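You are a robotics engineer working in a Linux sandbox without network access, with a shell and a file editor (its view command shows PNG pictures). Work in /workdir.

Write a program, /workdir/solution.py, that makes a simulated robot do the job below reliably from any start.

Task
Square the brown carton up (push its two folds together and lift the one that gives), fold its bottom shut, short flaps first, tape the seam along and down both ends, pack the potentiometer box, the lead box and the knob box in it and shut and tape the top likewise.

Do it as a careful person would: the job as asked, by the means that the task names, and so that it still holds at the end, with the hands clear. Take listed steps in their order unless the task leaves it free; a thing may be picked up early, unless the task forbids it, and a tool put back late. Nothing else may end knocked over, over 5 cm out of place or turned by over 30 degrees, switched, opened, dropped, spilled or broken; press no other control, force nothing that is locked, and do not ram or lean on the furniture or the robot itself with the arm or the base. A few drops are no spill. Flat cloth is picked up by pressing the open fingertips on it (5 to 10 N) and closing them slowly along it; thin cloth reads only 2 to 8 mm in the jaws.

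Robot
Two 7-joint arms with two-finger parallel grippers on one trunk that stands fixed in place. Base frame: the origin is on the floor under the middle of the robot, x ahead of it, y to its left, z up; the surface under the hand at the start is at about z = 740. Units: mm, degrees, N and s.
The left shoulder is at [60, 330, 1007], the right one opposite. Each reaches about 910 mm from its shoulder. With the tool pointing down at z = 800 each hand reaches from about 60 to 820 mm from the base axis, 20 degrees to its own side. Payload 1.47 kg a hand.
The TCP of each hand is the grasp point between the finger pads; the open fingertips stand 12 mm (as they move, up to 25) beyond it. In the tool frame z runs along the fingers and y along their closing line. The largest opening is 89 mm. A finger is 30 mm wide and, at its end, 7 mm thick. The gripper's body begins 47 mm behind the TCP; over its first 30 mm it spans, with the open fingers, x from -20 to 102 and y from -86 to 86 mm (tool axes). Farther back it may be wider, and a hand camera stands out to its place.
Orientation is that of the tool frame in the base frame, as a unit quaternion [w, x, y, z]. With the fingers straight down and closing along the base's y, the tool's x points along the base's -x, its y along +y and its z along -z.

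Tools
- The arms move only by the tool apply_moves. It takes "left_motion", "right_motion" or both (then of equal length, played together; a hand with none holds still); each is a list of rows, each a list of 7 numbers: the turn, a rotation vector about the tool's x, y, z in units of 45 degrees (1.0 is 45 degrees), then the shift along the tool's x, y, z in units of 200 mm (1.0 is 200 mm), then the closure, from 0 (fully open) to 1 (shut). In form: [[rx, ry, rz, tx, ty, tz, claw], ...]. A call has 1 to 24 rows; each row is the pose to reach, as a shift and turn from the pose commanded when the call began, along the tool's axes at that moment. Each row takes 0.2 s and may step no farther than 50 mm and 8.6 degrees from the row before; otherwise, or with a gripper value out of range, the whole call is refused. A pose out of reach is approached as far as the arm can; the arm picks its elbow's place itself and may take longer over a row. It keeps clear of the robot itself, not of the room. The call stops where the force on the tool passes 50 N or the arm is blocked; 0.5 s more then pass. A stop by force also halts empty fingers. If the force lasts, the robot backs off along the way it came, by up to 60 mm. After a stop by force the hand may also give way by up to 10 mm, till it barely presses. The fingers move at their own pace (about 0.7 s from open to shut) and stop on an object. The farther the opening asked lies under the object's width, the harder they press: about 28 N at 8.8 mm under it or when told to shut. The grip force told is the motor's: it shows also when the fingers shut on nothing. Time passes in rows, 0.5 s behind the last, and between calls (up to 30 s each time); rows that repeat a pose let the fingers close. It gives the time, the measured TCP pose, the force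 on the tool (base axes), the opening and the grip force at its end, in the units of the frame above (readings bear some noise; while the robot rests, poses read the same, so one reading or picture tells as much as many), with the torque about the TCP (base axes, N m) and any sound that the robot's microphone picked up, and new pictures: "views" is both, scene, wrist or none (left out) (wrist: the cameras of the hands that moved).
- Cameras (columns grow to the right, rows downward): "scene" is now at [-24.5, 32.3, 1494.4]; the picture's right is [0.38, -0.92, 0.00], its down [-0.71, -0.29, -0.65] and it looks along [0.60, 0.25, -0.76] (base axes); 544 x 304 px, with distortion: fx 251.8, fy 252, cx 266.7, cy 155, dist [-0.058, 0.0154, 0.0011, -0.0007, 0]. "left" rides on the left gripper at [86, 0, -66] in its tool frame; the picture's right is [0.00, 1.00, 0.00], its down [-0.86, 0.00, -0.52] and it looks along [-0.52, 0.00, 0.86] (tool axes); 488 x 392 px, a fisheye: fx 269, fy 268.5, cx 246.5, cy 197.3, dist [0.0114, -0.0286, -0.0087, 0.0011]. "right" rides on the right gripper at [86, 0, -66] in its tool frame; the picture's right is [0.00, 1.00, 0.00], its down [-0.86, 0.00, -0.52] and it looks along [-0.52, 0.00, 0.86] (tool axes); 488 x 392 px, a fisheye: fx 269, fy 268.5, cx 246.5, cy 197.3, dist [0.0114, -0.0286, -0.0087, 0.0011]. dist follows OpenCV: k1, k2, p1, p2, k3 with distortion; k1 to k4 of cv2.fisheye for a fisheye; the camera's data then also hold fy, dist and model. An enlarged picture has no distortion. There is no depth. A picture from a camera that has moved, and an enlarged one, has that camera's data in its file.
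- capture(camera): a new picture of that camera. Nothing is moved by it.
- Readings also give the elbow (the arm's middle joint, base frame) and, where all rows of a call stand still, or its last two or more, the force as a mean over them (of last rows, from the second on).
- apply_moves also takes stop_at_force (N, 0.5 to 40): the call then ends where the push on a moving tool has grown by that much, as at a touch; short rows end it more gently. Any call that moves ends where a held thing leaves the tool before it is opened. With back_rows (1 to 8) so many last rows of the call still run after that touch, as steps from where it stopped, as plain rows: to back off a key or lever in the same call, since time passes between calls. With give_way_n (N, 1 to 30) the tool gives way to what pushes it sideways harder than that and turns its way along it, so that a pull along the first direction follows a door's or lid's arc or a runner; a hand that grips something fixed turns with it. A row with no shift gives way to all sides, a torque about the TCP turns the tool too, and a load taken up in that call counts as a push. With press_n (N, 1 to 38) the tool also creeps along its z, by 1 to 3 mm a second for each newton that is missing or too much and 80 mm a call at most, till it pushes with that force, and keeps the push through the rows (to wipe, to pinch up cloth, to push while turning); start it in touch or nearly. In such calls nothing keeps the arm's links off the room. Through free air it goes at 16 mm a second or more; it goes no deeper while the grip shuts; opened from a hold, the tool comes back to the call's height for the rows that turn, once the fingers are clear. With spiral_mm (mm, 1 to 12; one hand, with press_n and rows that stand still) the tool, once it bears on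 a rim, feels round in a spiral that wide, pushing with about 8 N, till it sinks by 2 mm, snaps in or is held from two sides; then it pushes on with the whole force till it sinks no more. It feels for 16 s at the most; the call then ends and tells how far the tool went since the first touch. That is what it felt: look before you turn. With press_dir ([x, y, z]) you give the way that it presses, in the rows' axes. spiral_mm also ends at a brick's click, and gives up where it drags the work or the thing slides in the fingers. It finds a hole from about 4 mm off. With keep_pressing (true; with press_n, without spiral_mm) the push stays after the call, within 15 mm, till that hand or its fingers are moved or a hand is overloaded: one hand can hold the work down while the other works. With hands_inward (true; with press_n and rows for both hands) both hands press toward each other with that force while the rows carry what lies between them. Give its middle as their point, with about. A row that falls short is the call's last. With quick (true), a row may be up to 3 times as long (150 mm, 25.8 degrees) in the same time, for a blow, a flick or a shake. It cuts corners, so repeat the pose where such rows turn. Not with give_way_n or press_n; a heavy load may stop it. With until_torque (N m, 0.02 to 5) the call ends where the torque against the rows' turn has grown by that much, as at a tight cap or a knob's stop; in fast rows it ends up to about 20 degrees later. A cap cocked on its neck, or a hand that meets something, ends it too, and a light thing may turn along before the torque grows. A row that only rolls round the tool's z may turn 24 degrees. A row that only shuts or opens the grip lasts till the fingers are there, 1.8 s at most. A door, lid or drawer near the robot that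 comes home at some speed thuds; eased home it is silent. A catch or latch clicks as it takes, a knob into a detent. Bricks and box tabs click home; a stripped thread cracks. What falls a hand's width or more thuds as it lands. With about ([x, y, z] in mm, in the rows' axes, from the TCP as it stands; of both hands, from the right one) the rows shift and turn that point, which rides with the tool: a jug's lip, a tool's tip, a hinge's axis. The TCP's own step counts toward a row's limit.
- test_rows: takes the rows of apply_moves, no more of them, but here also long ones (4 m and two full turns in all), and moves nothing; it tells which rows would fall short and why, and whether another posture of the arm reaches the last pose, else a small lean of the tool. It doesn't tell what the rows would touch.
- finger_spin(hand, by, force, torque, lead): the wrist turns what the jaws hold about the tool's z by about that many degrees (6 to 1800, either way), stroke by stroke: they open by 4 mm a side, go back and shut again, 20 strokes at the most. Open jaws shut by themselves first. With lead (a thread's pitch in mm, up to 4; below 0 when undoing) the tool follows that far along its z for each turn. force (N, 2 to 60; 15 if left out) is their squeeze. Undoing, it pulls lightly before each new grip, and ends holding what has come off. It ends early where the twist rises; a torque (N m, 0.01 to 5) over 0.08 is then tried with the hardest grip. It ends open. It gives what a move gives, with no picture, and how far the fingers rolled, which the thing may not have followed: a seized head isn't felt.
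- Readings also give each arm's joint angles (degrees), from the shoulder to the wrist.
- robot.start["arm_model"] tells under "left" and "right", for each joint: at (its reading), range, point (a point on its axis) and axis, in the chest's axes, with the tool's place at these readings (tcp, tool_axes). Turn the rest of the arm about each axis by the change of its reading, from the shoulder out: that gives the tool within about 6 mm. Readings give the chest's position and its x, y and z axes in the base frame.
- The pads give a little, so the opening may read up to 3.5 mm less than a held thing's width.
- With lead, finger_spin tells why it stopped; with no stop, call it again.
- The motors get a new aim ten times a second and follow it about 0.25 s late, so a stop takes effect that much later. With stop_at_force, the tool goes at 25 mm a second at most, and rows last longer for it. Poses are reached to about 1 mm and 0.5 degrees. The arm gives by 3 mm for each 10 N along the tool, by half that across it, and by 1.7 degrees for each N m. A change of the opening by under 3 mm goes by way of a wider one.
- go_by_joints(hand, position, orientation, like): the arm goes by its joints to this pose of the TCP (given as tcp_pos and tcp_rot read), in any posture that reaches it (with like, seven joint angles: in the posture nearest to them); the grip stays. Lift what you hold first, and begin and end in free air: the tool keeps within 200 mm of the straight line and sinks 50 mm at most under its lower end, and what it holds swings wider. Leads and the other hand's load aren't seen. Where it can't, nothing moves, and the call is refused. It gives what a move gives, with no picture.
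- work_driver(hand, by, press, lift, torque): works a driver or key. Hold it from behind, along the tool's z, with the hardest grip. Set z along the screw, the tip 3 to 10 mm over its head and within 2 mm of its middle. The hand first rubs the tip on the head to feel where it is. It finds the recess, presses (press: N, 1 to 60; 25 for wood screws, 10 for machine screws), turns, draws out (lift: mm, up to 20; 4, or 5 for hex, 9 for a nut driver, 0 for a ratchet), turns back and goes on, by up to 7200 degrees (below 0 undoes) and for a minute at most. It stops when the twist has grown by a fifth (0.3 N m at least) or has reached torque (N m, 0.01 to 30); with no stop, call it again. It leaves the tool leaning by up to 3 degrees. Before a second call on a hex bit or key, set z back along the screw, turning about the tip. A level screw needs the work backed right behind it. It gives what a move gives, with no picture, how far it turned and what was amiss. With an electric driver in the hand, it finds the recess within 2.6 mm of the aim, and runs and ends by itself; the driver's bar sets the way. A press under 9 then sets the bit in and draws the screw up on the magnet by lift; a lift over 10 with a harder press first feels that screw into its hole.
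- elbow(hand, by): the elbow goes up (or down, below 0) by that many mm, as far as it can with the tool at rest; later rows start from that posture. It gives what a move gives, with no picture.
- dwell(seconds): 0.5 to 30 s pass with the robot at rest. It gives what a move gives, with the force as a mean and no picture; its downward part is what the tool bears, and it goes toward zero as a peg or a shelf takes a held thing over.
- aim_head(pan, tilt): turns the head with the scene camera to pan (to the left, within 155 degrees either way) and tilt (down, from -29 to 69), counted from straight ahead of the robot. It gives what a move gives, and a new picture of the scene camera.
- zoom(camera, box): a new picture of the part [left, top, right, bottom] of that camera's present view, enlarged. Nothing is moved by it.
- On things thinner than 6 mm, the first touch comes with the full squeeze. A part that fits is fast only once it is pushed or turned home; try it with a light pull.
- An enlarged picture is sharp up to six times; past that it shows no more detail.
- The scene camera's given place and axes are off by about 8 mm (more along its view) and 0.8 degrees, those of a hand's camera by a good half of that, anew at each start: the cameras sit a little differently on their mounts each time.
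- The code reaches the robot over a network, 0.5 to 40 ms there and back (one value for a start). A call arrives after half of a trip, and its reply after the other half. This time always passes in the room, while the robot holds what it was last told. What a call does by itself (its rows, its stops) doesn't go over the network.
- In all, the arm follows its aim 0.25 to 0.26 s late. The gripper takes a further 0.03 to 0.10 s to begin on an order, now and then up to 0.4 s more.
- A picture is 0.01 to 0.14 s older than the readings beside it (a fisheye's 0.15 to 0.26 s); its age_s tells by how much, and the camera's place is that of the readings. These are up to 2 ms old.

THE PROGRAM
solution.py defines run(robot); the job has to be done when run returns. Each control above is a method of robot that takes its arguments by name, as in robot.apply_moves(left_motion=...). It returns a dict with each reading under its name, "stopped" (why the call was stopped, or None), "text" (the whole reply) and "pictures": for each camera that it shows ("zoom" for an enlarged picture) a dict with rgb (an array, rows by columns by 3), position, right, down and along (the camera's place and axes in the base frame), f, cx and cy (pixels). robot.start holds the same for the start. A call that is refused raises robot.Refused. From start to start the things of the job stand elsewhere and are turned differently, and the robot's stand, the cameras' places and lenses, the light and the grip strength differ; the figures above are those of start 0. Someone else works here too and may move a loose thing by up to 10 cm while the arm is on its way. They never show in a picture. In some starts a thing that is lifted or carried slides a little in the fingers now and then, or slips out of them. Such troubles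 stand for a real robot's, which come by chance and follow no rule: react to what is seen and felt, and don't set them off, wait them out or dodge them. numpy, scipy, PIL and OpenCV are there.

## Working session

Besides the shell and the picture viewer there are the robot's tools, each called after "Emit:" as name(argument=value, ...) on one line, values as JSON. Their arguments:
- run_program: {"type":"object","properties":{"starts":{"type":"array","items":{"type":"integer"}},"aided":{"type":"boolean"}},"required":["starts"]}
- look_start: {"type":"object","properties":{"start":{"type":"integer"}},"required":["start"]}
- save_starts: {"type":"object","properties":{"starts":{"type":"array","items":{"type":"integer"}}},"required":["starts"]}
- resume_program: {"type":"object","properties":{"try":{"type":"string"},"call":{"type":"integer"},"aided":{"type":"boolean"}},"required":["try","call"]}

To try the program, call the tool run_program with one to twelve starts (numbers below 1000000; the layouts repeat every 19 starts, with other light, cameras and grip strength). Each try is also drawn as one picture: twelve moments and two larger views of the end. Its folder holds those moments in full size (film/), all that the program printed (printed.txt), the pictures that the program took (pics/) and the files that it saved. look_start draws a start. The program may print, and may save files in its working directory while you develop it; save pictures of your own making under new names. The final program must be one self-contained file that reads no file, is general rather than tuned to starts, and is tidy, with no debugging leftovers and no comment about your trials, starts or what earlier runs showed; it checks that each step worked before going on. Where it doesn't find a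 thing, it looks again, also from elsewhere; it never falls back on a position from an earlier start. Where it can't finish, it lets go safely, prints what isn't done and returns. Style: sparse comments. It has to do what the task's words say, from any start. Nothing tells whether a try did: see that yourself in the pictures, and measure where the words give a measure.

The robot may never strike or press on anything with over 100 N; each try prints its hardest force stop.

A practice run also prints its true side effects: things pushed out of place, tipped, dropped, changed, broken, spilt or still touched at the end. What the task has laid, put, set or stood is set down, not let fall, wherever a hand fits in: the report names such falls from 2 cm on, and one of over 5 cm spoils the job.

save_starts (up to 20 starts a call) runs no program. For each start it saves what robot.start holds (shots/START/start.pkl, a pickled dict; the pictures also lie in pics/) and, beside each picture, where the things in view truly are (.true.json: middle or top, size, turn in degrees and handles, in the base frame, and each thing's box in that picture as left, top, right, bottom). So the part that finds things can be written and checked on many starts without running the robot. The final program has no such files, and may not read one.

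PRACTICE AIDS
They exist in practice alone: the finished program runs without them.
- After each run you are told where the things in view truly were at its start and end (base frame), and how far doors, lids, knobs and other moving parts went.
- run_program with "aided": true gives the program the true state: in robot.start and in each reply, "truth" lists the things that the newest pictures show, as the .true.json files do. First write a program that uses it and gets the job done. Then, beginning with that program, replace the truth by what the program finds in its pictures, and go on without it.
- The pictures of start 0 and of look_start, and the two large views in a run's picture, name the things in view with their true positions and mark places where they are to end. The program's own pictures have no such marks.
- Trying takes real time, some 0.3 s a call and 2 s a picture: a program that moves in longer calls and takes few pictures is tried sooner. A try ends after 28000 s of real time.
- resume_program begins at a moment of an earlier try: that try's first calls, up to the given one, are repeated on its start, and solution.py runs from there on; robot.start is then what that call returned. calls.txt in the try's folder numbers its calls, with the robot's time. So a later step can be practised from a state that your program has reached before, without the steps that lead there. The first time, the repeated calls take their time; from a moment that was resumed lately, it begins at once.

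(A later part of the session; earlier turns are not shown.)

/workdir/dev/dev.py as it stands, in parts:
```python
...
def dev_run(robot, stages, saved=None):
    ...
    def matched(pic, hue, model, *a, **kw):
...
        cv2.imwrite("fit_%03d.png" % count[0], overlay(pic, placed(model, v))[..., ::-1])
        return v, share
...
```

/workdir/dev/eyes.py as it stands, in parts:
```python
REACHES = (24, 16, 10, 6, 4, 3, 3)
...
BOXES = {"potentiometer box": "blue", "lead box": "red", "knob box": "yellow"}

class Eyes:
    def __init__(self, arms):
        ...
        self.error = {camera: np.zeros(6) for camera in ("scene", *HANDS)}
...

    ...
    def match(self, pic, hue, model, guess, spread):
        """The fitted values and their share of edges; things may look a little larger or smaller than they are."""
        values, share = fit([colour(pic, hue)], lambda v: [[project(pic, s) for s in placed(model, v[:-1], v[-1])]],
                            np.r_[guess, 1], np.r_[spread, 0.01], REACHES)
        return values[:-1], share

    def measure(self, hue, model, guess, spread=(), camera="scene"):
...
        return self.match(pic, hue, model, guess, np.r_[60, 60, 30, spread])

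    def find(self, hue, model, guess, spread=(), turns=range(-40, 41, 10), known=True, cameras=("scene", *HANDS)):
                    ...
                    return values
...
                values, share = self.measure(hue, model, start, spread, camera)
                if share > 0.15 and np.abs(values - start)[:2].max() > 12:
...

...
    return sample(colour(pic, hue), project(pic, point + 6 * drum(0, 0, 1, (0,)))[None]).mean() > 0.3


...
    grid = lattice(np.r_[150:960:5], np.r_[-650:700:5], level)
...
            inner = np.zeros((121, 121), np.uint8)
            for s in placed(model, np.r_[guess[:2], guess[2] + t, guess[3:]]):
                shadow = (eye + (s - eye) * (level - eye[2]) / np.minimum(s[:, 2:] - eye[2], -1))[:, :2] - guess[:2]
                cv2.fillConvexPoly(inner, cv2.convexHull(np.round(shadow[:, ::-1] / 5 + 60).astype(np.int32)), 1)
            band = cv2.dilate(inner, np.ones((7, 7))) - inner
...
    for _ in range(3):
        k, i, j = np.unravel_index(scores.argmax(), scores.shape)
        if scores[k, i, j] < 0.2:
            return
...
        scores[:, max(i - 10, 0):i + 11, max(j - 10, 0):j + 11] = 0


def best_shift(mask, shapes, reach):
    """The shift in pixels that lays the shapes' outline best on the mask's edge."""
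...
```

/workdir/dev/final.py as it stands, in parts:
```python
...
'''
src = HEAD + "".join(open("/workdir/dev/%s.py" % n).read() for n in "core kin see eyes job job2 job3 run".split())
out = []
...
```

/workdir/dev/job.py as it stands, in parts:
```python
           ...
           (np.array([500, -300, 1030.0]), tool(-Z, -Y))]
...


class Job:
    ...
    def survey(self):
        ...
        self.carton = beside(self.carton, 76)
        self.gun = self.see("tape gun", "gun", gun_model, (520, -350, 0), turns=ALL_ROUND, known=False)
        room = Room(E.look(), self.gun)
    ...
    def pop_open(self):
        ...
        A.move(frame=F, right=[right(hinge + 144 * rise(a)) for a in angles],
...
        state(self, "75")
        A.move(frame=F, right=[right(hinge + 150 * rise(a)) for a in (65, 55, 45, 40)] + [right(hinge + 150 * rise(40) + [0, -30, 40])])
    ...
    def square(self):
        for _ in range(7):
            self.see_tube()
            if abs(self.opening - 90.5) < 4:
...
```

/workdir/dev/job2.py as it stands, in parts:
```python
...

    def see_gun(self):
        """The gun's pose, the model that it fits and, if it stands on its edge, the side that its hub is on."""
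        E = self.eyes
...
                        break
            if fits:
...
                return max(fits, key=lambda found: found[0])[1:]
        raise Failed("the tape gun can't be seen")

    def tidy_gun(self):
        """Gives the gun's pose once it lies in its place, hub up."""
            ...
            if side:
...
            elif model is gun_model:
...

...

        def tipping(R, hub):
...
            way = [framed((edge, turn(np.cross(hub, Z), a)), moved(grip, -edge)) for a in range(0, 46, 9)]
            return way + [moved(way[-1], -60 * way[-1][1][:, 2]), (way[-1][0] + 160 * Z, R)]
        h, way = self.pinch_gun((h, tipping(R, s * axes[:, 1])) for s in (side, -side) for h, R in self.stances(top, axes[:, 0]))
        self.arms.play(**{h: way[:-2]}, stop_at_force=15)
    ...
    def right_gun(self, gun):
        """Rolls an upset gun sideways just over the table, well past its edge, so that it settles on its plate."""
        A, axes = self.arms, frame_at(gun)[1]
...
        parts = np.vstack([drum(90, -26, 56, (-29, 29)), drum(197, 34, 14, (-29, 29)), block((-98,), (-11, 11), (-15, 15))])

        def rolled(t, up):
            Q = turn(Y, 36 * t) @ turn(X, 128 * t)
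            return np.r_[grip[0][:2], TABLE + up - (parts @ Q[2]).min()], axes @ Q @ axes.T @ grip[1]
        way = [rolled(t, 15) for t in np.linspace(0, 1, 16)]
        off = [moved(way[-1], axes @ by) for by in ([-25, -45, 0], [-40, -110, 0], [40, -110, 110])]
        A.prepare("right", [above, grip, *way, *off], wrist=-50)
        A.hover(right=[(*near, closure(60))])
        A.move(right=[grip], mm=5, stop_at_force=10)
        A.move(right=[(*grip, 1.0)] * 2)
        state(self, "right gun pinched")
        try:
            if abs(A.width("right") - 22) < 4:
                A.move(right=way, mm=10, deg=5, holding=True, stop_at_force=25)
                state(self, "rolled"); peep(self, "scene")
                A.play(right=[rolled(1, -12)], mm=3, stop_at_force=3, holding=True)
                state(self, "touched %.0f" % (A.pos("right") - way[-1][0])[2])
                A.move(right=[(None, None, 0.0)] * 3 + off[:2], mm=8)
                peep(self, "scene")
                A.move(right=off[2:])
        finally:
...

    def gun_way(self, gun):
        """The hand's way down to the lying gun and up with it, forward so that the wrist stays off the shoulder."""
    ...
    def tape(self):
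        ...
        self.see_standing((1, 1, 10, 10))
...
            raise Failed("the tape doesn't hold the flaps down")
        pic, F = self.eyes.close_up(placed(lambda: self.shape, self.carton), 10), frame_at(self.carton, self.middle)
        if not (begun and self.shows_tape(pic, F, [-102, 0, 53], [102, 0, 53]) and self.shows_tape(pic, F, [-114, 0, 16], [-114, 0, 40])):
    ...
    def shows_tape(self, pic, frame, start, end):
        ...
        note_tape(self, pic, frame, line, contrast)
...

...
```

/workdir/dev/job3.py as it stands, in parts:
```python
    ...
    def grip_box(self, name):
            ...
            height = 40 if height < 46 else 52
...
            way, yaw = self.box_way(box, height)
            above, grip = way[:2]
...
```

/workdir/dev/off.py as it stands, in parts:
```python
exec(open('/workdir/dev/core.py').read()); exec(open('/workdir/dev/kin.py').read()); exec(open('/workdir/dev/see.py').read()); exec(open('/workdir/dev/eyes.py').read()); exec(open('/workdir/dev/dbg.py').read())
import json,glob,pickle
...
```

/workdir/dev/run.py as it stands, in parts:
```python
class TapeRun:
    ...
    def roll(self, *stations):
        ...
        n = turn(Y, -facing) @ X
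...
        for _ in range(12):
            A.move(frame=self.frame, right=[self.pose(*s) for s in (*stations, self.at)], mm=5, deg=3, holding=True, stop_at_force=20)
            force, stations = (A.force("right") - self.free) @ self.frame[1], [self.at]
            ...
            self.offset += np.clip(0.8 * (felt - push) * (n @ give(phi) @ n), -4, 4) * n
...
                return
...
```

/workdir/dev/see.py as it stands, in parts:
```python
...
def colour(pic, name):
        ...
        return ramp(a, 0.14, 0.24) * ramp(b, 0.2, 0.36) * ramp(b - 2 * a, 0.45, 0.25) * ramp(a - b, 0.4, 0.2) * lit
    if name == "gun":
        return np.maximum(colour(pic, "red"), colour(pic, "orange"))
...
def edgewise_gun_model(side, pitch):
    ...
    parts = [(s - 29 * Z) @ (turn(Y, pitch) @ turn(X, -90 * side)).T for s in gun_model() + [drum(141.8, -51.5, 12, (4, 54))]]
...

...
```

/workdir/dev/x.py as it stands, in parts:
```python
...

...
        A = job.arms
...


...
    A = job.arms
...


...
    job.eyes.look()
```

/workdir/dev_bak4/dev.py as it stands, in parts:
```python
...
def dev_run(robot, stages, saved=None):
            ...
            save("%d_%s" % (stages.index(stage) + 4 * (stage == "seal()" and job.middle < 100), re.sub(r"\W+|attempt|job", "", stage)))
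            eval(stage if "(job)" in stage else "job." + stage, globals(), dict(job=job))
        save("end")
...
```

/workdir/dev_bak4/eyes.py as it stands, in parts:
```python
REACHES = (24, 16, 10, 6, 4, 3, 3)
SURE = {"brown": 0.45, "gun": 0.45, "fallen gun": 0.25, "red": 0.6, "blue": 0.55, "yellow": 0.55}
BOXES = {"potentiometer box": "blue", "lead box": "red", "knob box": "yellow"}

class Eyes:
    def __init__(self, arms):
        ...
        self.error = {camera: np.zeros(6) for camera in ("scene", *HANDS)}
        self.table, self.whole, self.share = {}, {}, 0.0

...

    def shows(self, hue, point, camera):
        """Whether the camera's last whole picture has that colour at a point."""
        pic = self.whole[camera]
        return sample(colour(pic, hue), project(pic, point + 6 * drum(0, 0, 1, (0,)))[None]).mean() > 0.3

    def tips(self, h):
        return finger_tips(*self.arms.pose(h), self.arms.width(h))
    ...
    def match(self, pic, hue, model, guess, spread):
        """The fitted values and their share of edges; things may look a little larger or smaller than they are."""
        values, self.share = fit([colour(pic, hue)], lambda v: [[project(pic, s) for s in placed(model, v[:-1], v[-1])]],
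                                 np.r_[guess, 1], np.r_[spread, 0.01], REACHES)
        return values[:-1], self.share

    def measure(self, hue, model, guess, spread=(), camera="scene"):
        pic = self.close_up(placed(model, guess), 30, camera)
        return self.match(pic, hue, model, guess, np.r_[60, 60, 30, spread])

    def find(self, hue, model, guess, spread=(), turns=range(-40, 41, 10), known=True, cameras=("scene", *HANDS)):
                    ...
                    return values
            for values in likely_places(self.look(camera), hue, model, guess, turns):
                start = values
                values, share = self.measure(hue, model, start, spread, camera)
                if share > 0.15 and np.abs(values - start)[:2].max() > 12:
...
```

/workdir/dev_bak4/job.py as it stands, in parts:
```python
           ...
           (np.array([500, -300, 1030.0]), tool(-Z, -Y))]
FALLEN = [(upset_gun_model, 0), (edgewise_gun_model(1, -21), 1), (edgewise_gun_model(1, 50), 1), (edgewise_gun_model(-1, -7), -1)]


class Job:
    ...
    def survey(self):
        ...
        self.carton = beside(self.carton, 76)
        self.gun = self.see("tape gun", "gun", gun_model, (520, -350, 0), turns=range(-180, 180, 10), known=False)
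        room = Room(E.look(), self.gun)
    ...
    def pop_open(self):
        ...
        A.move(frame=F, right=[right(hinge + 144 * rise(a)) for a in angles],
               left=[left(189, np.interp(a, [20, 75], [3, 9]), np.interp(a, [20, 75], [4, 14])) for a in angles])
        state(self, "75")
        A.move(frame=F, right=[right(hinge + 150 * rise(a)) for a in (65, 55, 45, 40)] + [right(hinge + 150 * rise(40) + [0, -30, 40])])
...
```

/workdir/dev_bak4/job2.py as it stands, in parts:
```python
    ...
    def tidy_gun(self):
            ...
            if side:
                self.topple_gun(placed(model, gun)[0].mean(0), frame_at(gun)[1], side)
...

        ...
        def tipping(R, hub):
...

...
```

View /tmp/m.png

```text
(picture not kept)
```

```bash
cd /workdir; rm -rf dev_bak4; cp -r dev dev_bak4; cat > /tmp/p1.py <<'EOF'
import sys; sys.path.insert(0,'/workdir/dev')
from ed import sub
sub('/workdir/dev/eyes.py', [
('''SURE = {"brown": 0.45, "gun": 0.45, "fallen gun": 0.25, "red": 0.6, "blue": 0.55, "yellow": 0.55}
''', '''SURE = {"brown": 0.45, "gun": 0.45, "red": 0.6, "blue": 0.45, "yellow": 0.5}
'''),
('''self.table, self.whole, self.share = {}, {}, 0.0''', '''self.table, self.whole, self.camera = {}, {}, "scene"'''),
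('''        values, self.share = fit([colour(pic, hue)], lambda v: [[project(pic, s) for s in placed(model, v[:-1], v[-1])]],
                                 np.r_[guess, 1], np.r_[spread, 0.01], REACHES)
        return values[:-1], self.share
''', '''        values, share = fit([colour(pic, hue)], lambda v: [[project(pic, s) for s in placed(model, v[:-1], v[-1])]],
                            np.r_[guess, 1], np.r_[spread, 0.01], REACHES)
        return values[:-1], share
'''),
('''        pic = self.close_up(placed(model, guess), 30, camera)
''', '''        pic, self.camera = self.close_up(placed(model, guess), 30, camera), camera
'''),
('''            for values in likely_places(self.look(camera), hue, model, guess, turns):
                start = values
''', '''            for start, _ in likely_places([self.look(camera)], hue, model, guess, turns):
'''),
])
s=open('/workdir/dev/eyes.py').read()
a=s.index('def likely_places'); b=s.index('def best_shift')
s=s[:a]+'''def likely_places(pics, hue, model, guess, turns):
    """The three places on the table where the colour fills the model's outline best, each with its score."""
    level = TABLE + np.mean([s[:, 2].mean() for s in model(*guess[3:])])
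    grid = lattice(np.r_[150:960:5], np.r_[-650:700:5], level)
    scores = np.zeros((len(turns), *grid.shape[:2]))
    for pic in pics:
        eye, plan = pic["position"], plan_view(pic, colour(pic, hue), grid) / len(pics)
        for score, t in zip(scores, turns):
            inner = np.zeros((121, 121), np.uint8)
            for s in placed(model, np.r_[guess[:2], guess[2] + t, guess[3:]]):
                shadow = (eye + (s - eye) * (level - eye[2]) / np.minimum(s[:, 2:] - eye[2], -1))[:, :2] - guess[:2]
                cv2.fillConvexPoly(inner, cv2.convexHull(np.round(shadow[:, ::-1] / 5 + 60).astype(np.int32)), 1)
            band = cv2.dilate(inner, np.ones((7, 7))) - inner
            score += cv2.filter2D(plan, -1, inner / max(inner.sum(), 1) - band / max(band.sum(), 1), borderType=cv2.BORDER_CONSTANT)
    for _ in range(3):
        k, i, j = np.unravel_index(scores.argmax(), scores.shape)
        if scores[k, i, j] < 0.2:
            return
        yield np.r_[grid[i, j, :2], guess[2] + turns[k], guess[3:]], scores[k, i, j]
        scores[:, max(i - 10, 0):i + 11, max(j - 10, 0):j + 11] = 0


'''+s[b:]
open('/workdir/dev/eyes.py','w').write(s)
sub('/workdir/dev/see.py', [
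('''    if "gun" in name:''', '''    if name == "gun":'''),
('''    return lambda: [s - np.vstack(parts)[:, 2].min() * Z for s in parts[:2]]''', '''    return lambda: [s - np.vstack(parts)[:, 2].min() * Z for s in parts]'''),
])
sub('/workdir/dev/job3.py', [
('''            box = self.see(name, hue, lambda: box_model(height), box)
''', '''            box = self.eyes.measure(hue, lambda: box_model(height), box, camera=self.eyes.camera)[0]
'''),
])
sub('/workdir/dev/job.py', [
('''               left=[left(189, np.interp(a, [20, 75], [3, 9]), np.interp(a, [20, 75], [4, 14])) for a in angles])
''', '''               left=[left(189, np.interp(a, [20, 75], [3, 9]), np.interp(a, [20, 75], [4, 14])) for a in angles], stop_at_force=15)
'''),
('''FALLEN = [(upset_gun_model, 0), (edgewise_gun_model(1, -21), 1), (edgewise_gun_model(1, 50), 1), (edgewise_gun_model(-1, -7), -1)]
''', '''GUN_POSES = [(gun_model, 0), (upset_gun_model, 0), (edgewise_gun_model(1, -21), 1), (edgewise_gun_model(1, 50), 1), (edgewise_gun_model(-1, -7), -1)]
ALL_ROUND = range(-180, 180, 10)
'''),
('''(520, -350, 0), turns=range(-180, 180, 10), known''', '''(520, -350, 0), turns=ALL_ROUND, known'''),
])
sub('/workdir/dev/run.py', [
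('''        for _ in range(7):
''', '''        least = 1.5 if 90 < facing < 180 else push - 1.7
        for _ in range(12):
'''),
('''            if push - 1.7 < felt < push + 3:''', '''            if least < felt < push + 3:'''),
])
s=open('/workdir/dev/job2.py').read()
a=s.index('    def see_gun(self):'); b=s.index('    def tidy_gun(self):')
s=s[:a]+'''    def see_gun(self):
        """The gun's pose, the model that it fits and, if it stands on its edge, the side that its hub is on."""
        E = self.eyes
        pose, share = E.measure("gun", gun_model, self.gun)
        if share > SURE["gun"]:
            note(self, "tape gun", np.r_[pose, 0, 0, 1])
            return pose, gun_model, 0
        for cameras in (("scene", "right"), ("right",), ("scene",), ("left",)):
            pics, fits = [E.look(camera) for camera in cameras], []
            for model, side in GUN_POSES:
                for rough, _ in likely_places(pics, "gun", model, self.gun, ALL_ROUND):
                    start, score = min(likely_places(pics, "gun", model, rough, range(-30, 31, 5)), key=lambda f: np.linalg.norm(f[0] - rough), default=(rough, 0))
                    if any(shows(pic, "red", placed(model, start)[1].mean(0)) for pic in pics):
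                        pose, share = max((E.measure("gun", model, start, camera=camera) for camera in cameras), key=lambda f: f[1])
                        note(self, "    fit %d score %.2f share %.2f" % (GUN_POSES.index((model, side)), score, share), np.r_[start, pose])
                        fits += [(score + share / 2, pose, model, side)] * (share > 0.2)
                        break
            if fits:
                note(self, "tape gun", (lambda f: np.r_[f[1], GUN_POSES.index(f[2:]), f[3], f[2] is gun_model])(max(fits, key=lambda found: found[0])))
                return max(fits, key=lambda found: found[0])[1:]
        raise Failed("the tape gun can't be seen")

'''+s[b:]
open('/workdir/dev/job2.py','w').write(s)
sub('/workdir/dev/eyes.py', [
('''    def shows(self, hue, point, camera):
        """Whether the camera's last whole picture has that colour at a point."""
        pic = self.whole[camera]
        return sample(colour(pic, hue), project(pic, point + 6 * drum(0, 0, 1, (0,)))[None]).mean() > 0.3

''', ''),
('''def likely_places(''', '''def shows(pic, hue, point):
    return sample(colour(pic, hue), project(pic, point + 6 * drum(0, 0, 1, (0,)))[None]).mean() > 0.3


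def likely_places('''),
])
sub('/workdir/dev/job2.py', [
('''                self.topple_gun(placed(model, gun)[0].mean(0), frame_at(gun)[1], side)''', '''                self.topple_gun(np.vstack(placed(model, gun)), frame_at(gun)[1], side)'''),
('''    def topple_gun(self, roll, axes, side):
        """Takes a gun that stands on its edge by the top of its roll and tips it over, if it can be onto its plate."""
        def tipping(R, hub):
            grip, edge = on_tips(roll + 14 * Z, R, 89), np.r_[roll[:2], TABLE] - 27 * hub
''', '''    def topple_gun(self, corners, axes, side):
        """Takes a gun that stands on its edge by its top and tips it over, if it can be onto its plate."""
        top = corners[corners[:, 2] > corners[:, 2].max() - 20].mean(0)

        def tipping(R, hub):
            grip, edge = on_tips(top - 25 * Z, R, 89), np.r_[top[:2], TABLE] - 27 * hub
'''),
('''for h, R in self.stances(roll, axes[:, 0]))''', '''for h, R in self.stances(top, axes[:, 0]))'''),
('''        above, near, grip = self.gun_way(beside(gun, 34))[:3]
''', '''        grip = self.hand_for(frame_at(beside(gun, 34)))
        above, near = moved(grip, axes @ [20, 0, 130]), moved(grip, axes @ [-30, 0, 40])
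'''),
('''        if self.flaps[2:].min() < 80:
            raise Failed("the tape doesn't hold the flaps down")
''', '''        if self.flaps[2:].min() < 60:
            raise Failed("the tape doesn't hold the flaps down")
'''),
('''        return np.mean(contrast > 0.15) > 0.85''', '''        return np.mean(contrast > 0.25) > 0.85'''),
])
sub('/workdir/dev/dev.py', [
('''        v, share = match(pic, hue, model, *a, **kw)
''', '''        v, share = match(pic, hue, model, *a, **kw); job.eyes.share = share
'''),
])
open('/workdir/dev/x.py','a').write('''

def droptest(job, n, seed, lo=17, hi=62):
    rng = np.random.default_rng(seed)
    for k in range(n):
        up = job.attempt(job.grip_gun)
        A = job.arms
        A.move(right=up[:1], mm=10)
        rows = A.steps({"right": up[1:]}, 30, 6)["right"]
        i = int(rng.integers(lo, hi)); i = min(i * len(rows) // 56, len(rows))
        A.move(right=rows[:i], mm=31, deg=6.2)
        A.move(right=[(None, None, closure(32))] * 2 + [(None, None, 1.0)] * 2)
        print("DROP row", i, len(rows), A.pos("right"), A.width("right"))
        job.withdraw()
        job.attempt(job.tidy_gun)


def edge(job, phi, up=3, x=560):
    A = job.arms
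    job.attempt(job.pick_gun)
    low = lambda h: job.hand_for(rolling_at(np.array([x, -250, TABLE + 12.0 + h]), phi))
    A.prepare("right", [job.hand_for(ON_SHOW), low(100), low(up)])
    A.hover(right=[low(100), low(up + 20)], mm=20, deg=5)
    A.play(right=[low(up)], mm=3, stop_at_force=4)
    A.move(right=[(None, None, closure(50))] * 3 + [(A.cmd["right"][0] - 60 * A.cmd["right"][1][:, 2],)], mm=8)
    A.forget("right"); job.held = job.shown = None
    print("DROP edge", phi); peep(job, "scene")
    job.stand_back()
    job.attempt(job.tidy_gun)
''')
sub('/workdir/dev/dev.py', [('''if "(job)" in stage else''','''if re.search(r"\\(job[,)]", stage) else''')])
EOF
python3 /tmp/p1.py && dev/mk.sh 'job.eyes.look();flipt(job)' >/dev/null; grep -n "== 4_seal" runs/061_start101/log.txt; grep -n "eval(stage" dev/dev.py; cat >> dev/x.py <<'EOF'


def look(job):
    job.eyes.look()
EOF
dev/mk.sh 'look(job);droptest(job,2,1,40,57);edge(job,128);droptest(job,3,2)' runs/061_start101/state_4_seal.txt
```

```text
50:== 4_seal: call 150 t=260
84:            eval(stage if re.search(r"\(job[,)]", stage) else "job." + stage, globals(), dict(job=job))
```

Emit:
resume_program(try="061_start101", call=150, aided=true)

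```text
start 101: the program ran to its end; ended at 511 s after 219 calls; force stops 0; side effects: none; picture: runs/062_start101/film.png
truly, at the start (base frame, mm): brown carton middle [475.0, 9.0, 742.0], turned -77.0 degrees; potentiometer box middle [450.0, 393.0, 760.0], turned 82.0 degrees; brown carton inside top [432.0, -1.0, 818.0], turned -77.0 degrees; lead box middle [447.0, 210.0, 760.0], turned 81.0 degrees; knob box middle [641.0, 286.0, 760.0], turned 20.0 degrees; brown carton left bottom flap middle [384.0, 24.0, 748.0], turned to 0.0 degrees (shut 90.0, open 0.0); brown carton front bottom flap middle [389.0, -11.0, 742.0], turned to 0.0 degrees (shut 90.0, open 0.0); brown carton back bottom flap middle [424.0, -157.0, 751.0], turned to 0.0 degrees (shut 90.0, open 0.0); brown carton left wall middle [467.0, 43.0, 748.0], turned to 2.0 degrees (shut 90.0, open 0.0); brown carton back wall middle [510.0, -136.0, 751.0], turned to 178.0 degrees (shut 90.0, open 0.0); brown carton left top flap middle [550.0, 63.0, 748.0], turned to 0.0 degrees (shut 90.0, open 0.0); brown carton front top flap middle [562.0, 30.0, 742.0], turned to 0.0 degrees (shut 90.0, open 0.0); brown carton back top flap middle [596.0, -116.0, 751.0], turned to 0.0 degrees (shut 90.0, open 0.0)
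truly, at the end (base frame, mm): brown carton middle [508.0, -51.0, 866.0], turned 0.0 degrees; potentiometer box middle [450.0, 393.0, 760.0], turned 82.0 degrees; brown carton inside top [508.0, 25.0, 911.0], turned 0.0 degrees; lead box middle [447.0, 210.0, 760.0], turned 81.0 degrees; knob box middle [641.0, 286.0, 760.0], turned 20.0 degrees; brown carton back bottom flap middle [515.0, 76.0, 945.0], turned to 42.9 degrees (shut 90.0, open 0.0); brown carton front bottom flap middle [508.0, -26.0, 946.0], turned to 41.8 degrees (shut 90.0, open 0.0); brown carton left bottom flap middle [438.0, 24.0, 912.0], turned to 92.5 degrees (shut 90.0, open 0.0); brown carton back wall middle [515.0, 102.0, 866.0], turned to 92.6 degrees (shut 90.0, open 0.0); brown carton right bottom flap middle [586.0, 27.0, 906.0], turned to 100.4 degrees (shut 90.0, open 0.0); brown carton left wall middle [400.0, 25.0, 866.0], turned to 87.4 degrees (shut 90.0, open 0.0)
truly, parts that move: brown carton left bottom flap turns from 90 (shut) to 0 (open) degrees: 0 at the start, 0 to 160 on the way, 92.5 at the end; brown carton front bottom flap turns from 90 (shut) to 0 (open) degrees: 0 at the start, 0 to 85.4 on the way, 41.8 at the end; brown carton back bottom flap turns from 90 (shut) to 0 (open) degrees: 0 at the start, 0 to 87.5 on the way, 42.9 at the end; brown carton left wall turns from 90 (shut) to 0 (open) degrees: 2 at the start, 2 to 135 on the way, 87.4 at the end; brown carton back wall turns from 90 (shut) to 0 (open) degrees: 178 at the start, 45 to 178 on the way, 92.6 at the end; brown carton left top flap turns from 90 (shut) to 0 (open) degrees: 0 at the start, 0 to 0 on the way, -0 at the end; brown carton front top flap turns from 90 (shut) to 0 (open) degrees: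 0 at the start, -0.9 to 0.4 on the way, 0.3 at the end; brown carton back top flap turns from 90 (shut) to 0 (open) degrees: 0 at the start, -0.1 to 0.6 on the way, 0.4 at the end
Trouble: a move was stopped: stopped in row 9 (right hand): the force on the tool changed by as much as was asked; the commanded pose now lies on the 
Trouble: a move was stopped: stopped in row 9 (right hand): the force on the tool changed by as much as was asked; the commanded pose now lies on the 
Trouble: a move was stopped: stopped in row 10 (right hand): the force on the tool changed by as much as was asked; the commanded pose now lies on the
FAILED ['File "solution.py", line 1177, in tidy_gun', 'File "solution.py", line 1235, in drag_gun', 'File "solution.py", line 1203, in pinch_gun', 'Fi
```

```bash
cd /workdir; d=$(ls -d runs/* | tail -1); echo $d; cut -c1-170 $d/log.txt | grep -v "^carton\|unmoved\|hands in" | sed 's/l e\[.*w89 r/r/' | head -70
```

```text
runs/062_start101
== 0_look: call 150 t=260
== 1_droptest214057: call 151 t=260
tape gun [465.3, -400.2, 16.1, 0.0, 0.0, 1.0] [0.69]
  gripped t=269 r e[0, 1, 0] F[-0.1, -2.1, 1.6] w22
DROP row 34 40 [ 499.6 -282.2 1047.5] 0.0
    fit 0 score 0.36 share 0.19 [650.0, -245.0, -158.8, 652.3, -240.2, -157.2] [0.13]
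    fit 1 score 0.62 share 0.20 [655.0, -250.0, -138.8, 655.7, -244.3, -139.8] [0.20]
    fit 2 score 0.34 share 0.07 [640.0, -235.0, -158.8, 639.4, -239.9, -156.1] [0.03]
    fit 4 score 0.33 share 0.14 [635.0, -240.0, -158.8, 625.6, -239.3, -163.6] [0.05]
tape gun [655.7, -244.3, -139.8, 1.0, 0.0, 0.0] [0.05]
reach right [18.0, 0.0, 0.0, -10.0] [0.82]
  pinched t=299 r e[0, 0, -1] F[0.9, 0.6, 0.0] w22
  dragged t=313 r e[0, 0, 0] F[-1.1, -0.3, 0.3] w22
    fit 1 score 0.46 share 0.35 [550.0, -265.0, 1.2, 547.5, -266.9, -1.6] [0.30]
    fit 2 score 0.21 share 0.09 [485.0, -265.0, 156.2, 501.4, -274.8, 153.1] [0.07]
    fit 4 score 0.24 share 0.14 [545.0, -275.0, -13.8, 542.7, -271.0, -11.6] [0.14]
tape gun [547.5, -266.9, -1.6, 1.0, 0.0, 0.0] [0.14]
  right gun pinched t=332 r e[0, 0, 1] F[-0.8, -0.5, 0.9] w22
  rolled t=340 r e[0, 0, 0] F[-0.1, 0.1, -4.3] w22
  touched -17 t=342 r e[0, 0, 0] F[0.4, -0.5, -2.0] w22
    fit 0 score 0.34 share 0.18 [625.0, -400.0, 106.2, 631.2, -410.9, 99.5] [0.01]
    fit 2 score 0.36 share 0.18 [610.0, -395.0, 121.2, 608.3, -394.1, 119.5] [0.03]
    fit 3 score 0.64 share 0.51 [575.0, -365.0, 6.2, 575.1, -366.2, 5.5] [0.51]
    fit 4 score 0.33 share 0.12 [605.0, -395.0, 126.2, 603.5, -393.3, 122.5] [0.02]
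tape gun [575.1, -366.2, 5.5, 3.0, 1.0, 0.0] true [576.0, -368.0, 827.0] 5.0 [[527.0, -372.0, 908.0]] [0.02]
reach right [7.0, 0.0, 0.0, -10.0] [0.82]
  pinched t=370 r e[0, 0, 1] F[-0.4, 0.4, -0.4] w34
    fit 0 score 0.64 share 0.61 [590.0, -460.0, 51.2, 588.3, -463.1, 52.2] [0.52]
    fit 1 score 0.45 share 0.27 [580.0, -455.0, 71.2, 581.5, -458.0, 66.2] [0.27]
    fit 2 score 0.45 share 0.27 [580.0, -455.0, 66.2, 571.3, -451.5, 74.3] [0.22]
    fit 4 score 0.45 share 0.17 [585.0, -455.0, 71.2, 591.0, -461.9, 67.4] [0.17]
tape gun [588.3, -463.1, 52.2, 0.0, 0.0, 1.0] [0.17]
reach right [18.0, 0.0, 0.0, -10.0] [0.82]
  pinched t=403 r e[0, 1, 0] F[1.1, 0.4, 1.6] w22
  dragged t=420 r e[-1, 1, -1] F[0.0, 0.1, -3.7] w22
tape gun [461.7, -396.9, 16.6, 0.0, 0.0, 1.0] [0.65]
tape gun [461.6, -396.9, 16.6, 0.0, 0.0, 1.0] [0.70]
  gripped t=436 r e[0, -1, 0] F[1.0, -0.9, 0.7] w22
DROP row 34 40 [ 499.4 -283.7 1049.4] 0.0
    fit 0 score 0.34 share 0.19 [600.0, -270.0, -158.8, 608.0, -268.5, -156.0] [0.09]
    fit 1 score 0.63 share 0.12 [615.0, -275.0, -133.8, 611.0, -272.3, -138.1] [0.12]
    fit 2 score 0.33 share 0.04 [600.0, -260.0, -153.8, 591.1, -260.6, -155.9] [0.04]
    fit 4 score 0.33 share 0.12 [590.0, -265.0, -158.8, 583.9, -267.7, -163.3] [0.01]
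    fit 0 score 0.28 share 0.10 [610.0, -270.0, -158.8, 618.2, -263.8, -159.0] [0.10]
    fit 1 score 0.62 share 0.12 [620.0, -275.0, -133.8, 611.1, -272.3, -138.1] [0.12]
    fit 2 score 0.34 share 0.09 [620.0, -255.0, -153.8, 623.3, -252.7, -152.1] [0.09]
    fit 3 score 0.30 share 0.02 [570.0, -280.0, -158.8, 565.7, -276.6, -162.8] [0.02]
    fit 4 score 0.34 share 0.07 [610.0, -260.0, -153.8, 603.2, -257.4, -156.3] [0.07]
    fit 0 score 0.41 share 0.21 [595.0, -270.0, -158.8, 608.0, -268.2, -155.9] [0.21]
    fit 1 score 0.67 share 0.15 [615.0, -275.0, -133.8, 610.6, -274.7, -133.9] [0.15]
    fit 2 score 0.40 share 0.17 [565.0, -260.0, -168.8, 560.3, -261.2, -168.3] [0.17]
    fit 4 score 0.36 share 0.13 [590.0, -265.0, -158.8, 583.4, -266.5, -162.2] [0.13]
tape gun [608.0, -268.2, -155.9, 0.0, 0.0, 1.0] [0.13]
reach right [24.0, 0.0, 0.0, -10.0] [0.82]
Trouble: a move was stopped: stopped in row 9 (right hand): the force on the tool changed by as much as was asked; the commanded pose now lies on the row's line, as far a
    at tidy_gun:1177 drag_gun:1235 pinch_gun:1203 move:189 call 312
  trouble t=465 r e[0, 0, 0] F[-0.8, 0.4, 2.4] w55
    fit 0 score 0.34 share 0.20 [600.0, -270.0, -158.8, 608.4, -268.4, -155.9] [0.10]
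    fit 1 score 0.62 share 0.12 [615.0, -275.0, -133.8, 610.4, -275.0, -133.9] [0.12]
    fit 2 score 0.32 share 0.04 [600.0, -260.0, -153.8, 591.9, -261.1, -155.9] [0.04]
    fit 4 score 0.33 share 0.14 [590.0, -265.0, -158.8, 583.8, -267.3, -161.5] [0.02]
tape gun [608.4, -268.4, -155.9, 0.0, 0.0, 1.0] [0.02]
reach right [24.0, 0.0, 0.0, -10.0] [0.81]
Trouble: a move was stopped: stopped in row 9 (right hand): the force on the tool changed by as much as was asked; the commanded pose now lies on the row's line, as far a
    at tidy_gun:1177 drag_gun:1235 pinch_gun:1203 move:189 call 337
  trouble t=484 r e[0, 0, 0] F[2.0, 1.1, 2.1] w55
    fit 0 score 0.34 share 0.22 [600.0, -270.0, -158.8, 608.2, -267.9, -155.3] [0.12]
    fit 1 score 0.64 share 0.14 [615.0, -275.0, -133.8, 609.9, -275.1, -133.3] [0.12]
    fit 2 score 0.33 share 0.04 [600.0, -260.0, -153.8, 603.4, -251.8, -155.5] [0.03]
    fit 4 score 0.33 share 0.12 [590.0, -265.0, -158.8, 584.4, -268.6, -161.9] [0.03]
```

```bash
cd /workdir; ls runs/062_start101/peep*; python3 - <<'EOF'
from PIL import Image
import glob
fs=sorted(glob.glob('/workdir/runs/062_start101/peep*'))[:2]
im=Image.new('RGB',(1200,450))
for i,f in enumerate(fs): im.paste(Image.open(f).crop((260,70,460,220)).resize((600,450),Image.LANCZOS),(600*i,0))
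im.save('/tmp/m.png')
EOF
cat /tmp/e.py | head -40
```

```text
runs/062_start101/peep_208_scene.png
runs/062_start101/peep_211_scene.png
import sys; sys.argv=['x','17','','v']
exec(open('/workdir/dev/dry.py').read().split("if __name__")[0])
import time
R,J=make((515,35)); J.carton=np.array([515,35,0.]); begin(J)
def note(j,tag,v): 
    if 'reach' in tag: print('     ',tag,v)
for g in [(550,-270,0),(530,-290,-12),(530,-250,12),(605,-270,0)]:
    stage(R,'right %s'%(g,),lambda:(J.right_gun(np.array(g,float)),J.stand_back()))
sys.exit()
for g in [(654,-133,-96),(672,7,-104),(759,-252,-175),(804,-128,-91),(481,-92,8),(400,-300,170)]:
    t=time.time(); stage(R,'drag %s'%(g,),lambda:(J.drag_gun(np.array(g,float),17,J.clearing),J.stand_back())); print('      %.0fs'%(time.time()-t))
for g,k in [((581,-335,16),3),((780,-300,0),1),((600,-250,-90),1),((450,-200,90),2)]:
    m,side=FALLEN[k]; t=time.time(); stage(R,'topple %s'%(g,),lambda:(J.topple_gun(placed(m,g)[0].mean(0),frame_at(g)[1],side),J.stand_back())); print('      %.0fs'%(time.time()-t))
```

View /tmp/m.png

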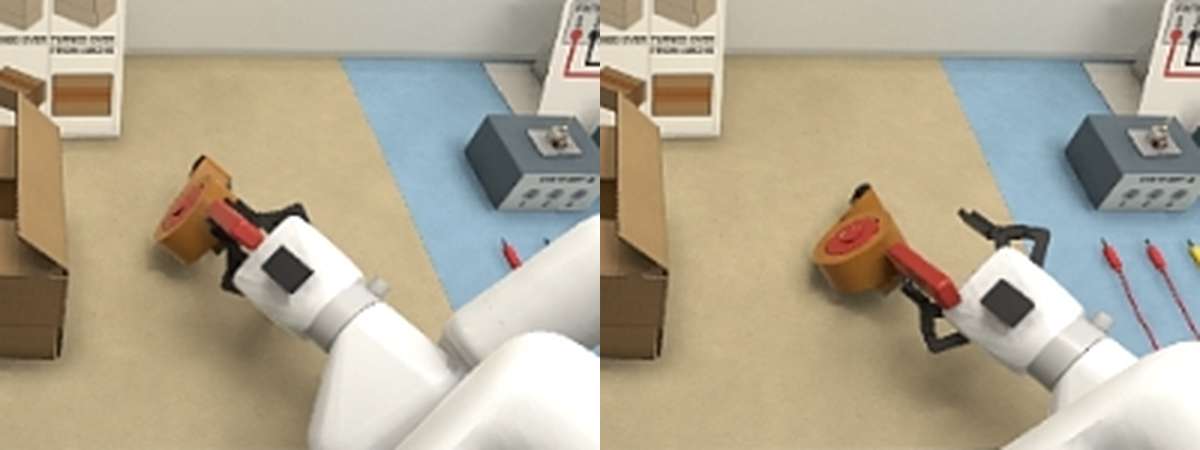

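```bash
cd /workdir; cat > /tmp/p2.py <<'EOF'
import sys; sys.path.insert(0,'/workdir/dev')
from ed import sub
s=open('/workdir/dev/job2.py').read()
a=s.index('        for cameras in (("scene", "right"), ("right",)'); b=s.index('    def tidy_gun(self):')
s=s[:a]+'''        for cameras in (("scene", "right"), ("right",), ("scene",), ("left",)):
            pics, fits = [E.look(camera) for camera in cameras], []
            for model, side in GUN_POSES:
                for rough, _ in likely_places(pics, "gun", model, self.gun, ALL_ROUND):
                    fits += [(score, pose, model, side) for pose, score in likely_places(pics, "gun", model, rough, range(-30, 31, 5))
                             if score > 0.42 and any(shows(pic, "red", placed(model, pose)[1].mean(0)) for pic in pics)]
            if fits:
                _, rough, model, side = max(fits, key=lambda found: found[0])
                pose, share = max((E.measure("gun", model, rough, camera=camera) for camera in cameras), key=lambda found: found[1])
                note(self, "    %s %s tape gun" % (cameras, sorted({(round(float(f[0]), 2), GUN_POSES.index(f[2:])) for f in fits})[::-1][:5]), np.r_[rough, pose, 100 * share])
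                return pose if share > 0.2 else rough, model, side
        raise Failed("the tape gun can't be seen")

'''+s[b:]
a=s.index('        def rolled(t, up):'); b=s.index('    def gun_way(self, gun):')
s=s[:a]+'''        def rolled(t, up):
            Q = turn(Y, 36 * t) @ turn(X, 145 * t)
            return np.r_[grip[0][:2], TABLE + up - (parts @ Q[2]).min()], axes @ Q @ axes.T @ grip[1]
        way = [rolled(t, 15) for t in np.linspace(0, 1, 16)]
        A.prepare("right", [above, grip, *way], wrist=-50)
        A.hover(right=[(*near, closure(60))])
        A.move(right=[grip], mm=5, stop_at_force=10)
        A.move(right=[(*grip, 1.0)] * 2)
        state(self, "right gun pinched")
        if abs(A.width("right") - 22) > 4:
            raise Failed("the upset tape gun can't be gripped")
        A.move(right=way, mm=10, deg=5, holding=True, stop_at_force=25)
        A.play(right=[rolled(1, -12)], mm=3, stop_at_force=3, holding=True)
        state(self, "touched %.0f" % (A.pos("right") - way[-1][0])[2]); peep(self, "scene")
        A.forget("right")
        A.move(right=[(None, None, 0.0)] * 4 + [rolled(t, 0) for t in np.linspace(1, 0.2, 13)] + [moved(near, 20 * Z), above], mm=20, deg=6)
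        peep(self, "scene")

'''+s[b:]
open('/workdir/dev/job2.py','w').write(s)
sub('/workdir/dev/job2.py', [('''past its edge, so that it settles on its plate."""''','''past its edge, and lets it settle as the open hand rolls back."""''')])
EOF
python3 /tmp/p2.py; dev/mk.sh 'look(job);droptest(job,2,1,40,57);edge(job,128);droptest(job,4,2)' runs/061_start101/state_4_seal.txt; python3 /tmp/e.py 2>&1 | cut -c1-170 | tail -22
```

```text
right (550, -270, 0) j4 169
right (530, -290, -12) j4 169
right (530, -250, 12) j4 174
      {'wall': 541} jump from [-34. -24.  10. 121.   4.  83. 155.] ['go_by_joints', 'flag'] l [ 420.   90. 1150.] [-45. -20.  63.  93.  18.  95. 109.]
   cost 252 r [  0.  -3.  24. 160.  38. -28. -17.] ['stage', 'right_gun', 'prepare']
      {'step': 34} rows ['apply_moves', 'flag'] r [ 510. -254. 1080.] [-72. -17.  71. 103.  16.  84.  -4.]
right (550, -270, 0) wall   0 lim 99 412 miss   1 gap 999 mast 186 low  817 sink  903 step 34   31s 11 calls 
   cost 308 r [-10.   1.  44. 155.  71. -35. -32.] ['stage', 'right_gun', 'prepare']
      {'step': 51} rows ['apply_moves', 'flag'] r [ 495. -265. 1080.] [  -2.   26.   18.   65.  172.  -90. -154.]
right (530, -290, -12) wall   0 lim 99 502 miss   1 gap 326 mast 290 low  851 sink  903 step 51   31s 11 calls 
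   cost 247 r [-10.  -9.  18. 167. -11. -27.   9.] ['stage', 'right_gun', 'prepare']
      {'step': 40} rows ['apply_moves', 'flag'] r [ 488. -242. 1080.] [ 57. -11. -41. 107.  -7.  81.   6.]
right (530, -250, 12) wall   0 lim 99 407 miss   1 gap 999 mast 315 low  806 sink  903 step 40   31s 11 calls 
   cost 244 r [ 20.   5.   0. 150.  36. -26. -20.] ['stage', 'right_gun', 'prepare']
      {'miss': 86, 'step': 94} rows ['apply_moves', 'flag'] r [ 606. -244. 1063.] [   7.   53.   13.   20.  169.  -94. -168.]
right (605, -270, 0) wall   0 lim 99 601 miss  86 gap 999 mast 327 low  805 sink  903 step 94   31s 11 calls 
```

```bash
cd /workdir; python3 - <<'EOF'
import sys; sys.path.insert(0,'/workdir/dev')
from ed import sub
sub('/workdir/dev/job2.py', [('''[moved(near, 20 * Z), above], mm=20, deg=6)
        peep(self, "scene")
''','''[moved(near, 20 * Z), above], mm=20, deg=6)
        peep(self, "scene")
        A.jump_upright("right", READY["right"], OUTWARD["right"], 15)
''')])
EOF
dev/mk.sh 'look(job);droptest(job,2,1,40,57);edge(job,128);droptest(job,5,2)' runs/061_start101/state_4_seal.txt; python3 /tmp/e.py 2>&1 | cut -c1-170 | tail -9; cat > /tmp/d.sh <<'EOF'
#!/bin/bash
# d.sh [dir]: short view of a drop test's log
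cd /workdir; d=${1:-$(ls -d runs/* | tail -1)}; echo $d
grep -v "^carton\|unmoved\|hands in\|^tape gun\|gripped\|  pinched\|trouble t\|in hand\|^== " $d/log.txt | sed -e 's/l e\[.*w89 r/r/' -e 's/\.[0-9]\([],]\)/\1/g' -e "s/('scene', 'right')//" -e 's/the force on the tool changed.*/FORCE/' -e 's/ \[0\.[0-9]*\]$//' -e 's/ e\[.*//' | cut -c1-150 | awk '{printf "%s%s", (/^DROP|^Trouble/?"\n":" |"), $0}' | tr -s ' '; echo
EOF
chmod +x /tmp/d.sh
```

```text
      {'wall': 541} jump from [-34. -24.  10. 121.   4.  83. 155.] ['go_by_joints', 'flag'] l [ 420.   90. 1150.] [-45. -20.  63.  93.  18.  95. 109.]
   cost 252 r [  0.  -3.  24. 160.  38. -28. -17.] ['stage', 'right_gun', 'prepare']
right (550, -270, 0) wall   0 lim 99 412 miss   1 gap 999 mast 321 low  817 sink  903 step 12   29s 10 calls 
   cost 308 r [-10.   1.  44. 155.  71. -35. -32.] ['stage', 'right_gun', 'prepare']
right (530, -290, -12) wall   0 lim 99 606 miss   1 gap 326 mast 293 low  851 sink  903 step 11   29s 10 calls 
   cost 247 r [-10.  -9.  18. 167. -11. -27.   9.] ['stage', 'right_gun', 'prepare']
right (530, -250, 12) wall   0 lim 99 407 miss   1 gap 999 mast 315 low  806 sink  903 step 11   29s 10 calls 
   cost 244 r [ 20.   5.   0. 150.  36. -26. -20.] ['stage', 'right_gun', 'prepare']
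right (605, -270, 0) wall   0 lim 99 614 miss   1 gap 999 mast 331 low  805 sink  903 step 12   29s 10 calls 
```

Emit:
resume_program(try="061_start101", call=150, aided=true)

```text
start 101: the program ran to its end; ended at 475 s after 107 calls; force stops 0; side effects: tape gun is still touched; picture: runs/063_start101/film.png
truly, at the start (base frame, mm): brown carton middle [475.0, 9.0, 742.0], turned -77.0 degrees; potentiometer box middle [450.0, 393.0, 760.0], turned 82.0 degrees; brown carton inside top [432.0, -1.0, 818.0], turned -77.0 degrees; lead box middle [447.0, 210.0, 760.0], turned 81.0 degrees; knob box middle [641.0, 286.0, 760.0], turned 20.0 degrees; brown carton left bottom flap middle [384.0, 24.0, 748.0], turned to 0.0 degrees (shut 90.0, open 0.0); brown carton front bottom flap middle [389.0, -11.0, 742.0], turned to 0.0 degrees (shut 90.0, open 0.0); brown carton back bottom flap middle [424.0, -157.0, 751.0], turned to 0.0 degrees (shut 90.0, open 0.0); brown carton left wall middle [467.0, 43.0, 748.0], turned to 2.0 degrees (shut 90.0, open 0.0); brown carton back wall middle [510.0, -136.0, 751.0], turned to 178.0 degrees (shut 90.0, open 0.0); brown carton left top flap middle [550.0, 63.0, 748.0], turned to 0.0 degrees (shut 90.0, open 0.0); brown carton front top flap middle [562.0, 30.0, 742.0], turned to 0.0 degrees (shut 90.0, open 0.0); brown carton back top flap middle [596.0, -116.0, 751.0], turned to 0.0 degrees (shut 90.0, open 0.0)
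truly, at the end (base frame, mm): brown carton middle [508.0, -51.0, 866.0], turned 0.0 degrees; potentiometer box middle [450.0, 393.0, 760.0], turned 82.0 degrees; brown carton inside top [508.0, 25.0, 911.0], turned 0.0 degrees; lead box middle [447.0, 210.0, 760.0], turned 81.0 degrees; knob box middle [641.0, 286.0, 760.0], turned 20.0 degrees; red tape gun middle [528.0, -228.0, 1050.0], turned 10.0 degrees; brown carton front bottom flap middle [508.0, -26.0, 946.0], turned to 41.8 degrees (shut 90.0, open 0.0); brown carton left bottom flap middle [438.0, 24.0, 912.0], turned to 92.5 degrees (shut 90.0, open 0.0); brown carton right bottom flap middle [586.0, 27.0, 906.0], turned to 100.4 degrees (shut 90.0, open 0.0); brown carton back bottom flap middle [515.0, 76.0, 945.0], turned to 42.9 degrees (shut 90.0, open 0.0); brown carton left wall middle [400.0, 25.0, 866.0], turned to 87.4 degrees (shut 90.0, open 0.0); brown carton front top flap middle [508.0, -51.0, 778.0], turned to 0.3 degrees (shut 90.0, open 0.0); brown carton back wall middle [515.0, 102.0, 866.0], turned to 92.6 degrees (shut 90.0, open 0.0); brown carton left top flap middle [400.0, 25.0, 782.0], turned to -0.0 degrees (shut 90.0, open 0.0); brown carton right top flap middle [623.0, 26.0, 782.0], turned to -0.0 degrees (shut 90.0, open 0.0)
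truly, parts that move: brown carton left bottom flap turns from 90 (shut) to 0 (open) degrees: 0 at the start, 0 to 92.5 on the way, 92.5 at the end; brown carton front bottom flap turns from 90 (shut) to 0 (open) degrees: 0 at the start, 0 to 41.8 on the way, 41.8 at the end; brown carton back bottom flap turns from 90 (shut) to 0 (open) degrees: 0 at the start, 0 to 42.9 on the way, 42.9 at the end; brown carton left wall turns from 90 (shut) to 0 (open) degrees: 2 at the start, 2 to 87.4 on the way, 87.4 at the end; brown carton back wall turns from 90 (shut) to 0 (open) degrees: 178 at the start, 92.6 to 178 on the way, 92.6 at the end; brown carton left top flap turns from 90 (shut) to 0 (open) degrees: 0 at the start, 0 to 0 on the way, -0 at the end; brown carton front top flap turns from 90 (shut) to 0 (open) degrees: 0 at the start, 0 to 0.3 on the way, 0.3 at the end; brown carton back top flap turns from 90 (shut) to 0 (open) degrees: 0 at the start, 0 to 0.4 on the way, 0.4 at the end
FAILED ['File "solution.py", line 1700, in dev_run', 'File "<string>", line 1, in <module>', 'File "solution.py", line 1808, in edge', 'File "solution
```

```bash
/tmp/d.sh
```

```text
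runs/063_start101

DROP row 34 40 [ 499.8 -284.1 1047] 0.0 | [(0.66, 0), (0.48, 4), (0.48, 2)] tape gun [595, -110, -153, 594, -108, -153, 56] |reach right [28, -1, 2, -9] | dragged t=325 r
DROP row 34 40 [ 500.9 -282.3 1048] 0.0 | [(0.62, 1), (0.43, 1)] tape gun [635, -255, -143, 633, -254, -140, 14] |reach right [17, 0, 0, -10] | dragged t=387 r | [(0.46, 1)] tape gun [555, -265, 1, 550, -267, -1, 34] | right gun pinched t=405 r | touched -17 t=415 r | [(0.69, 0), (0.48, 4), (0.47, 2)] tape gun [550, -250, -3, 545, -246, -3, 59] |reach right [10, 0, 0, -10] | dragged t=448 r |FAILED ['File "solution.py", line 1700, in dev_run', 'File "<string>", line 1, in <module>', 'File "solution.py", line 1808, in edge', 'File "solution | failed t=474 r |[ 124.1 16.1 -129.8 83.7 12.9 106.3 86] [ -3.3 -12.5 -4. 117.2 43.3 76.5 67]
```

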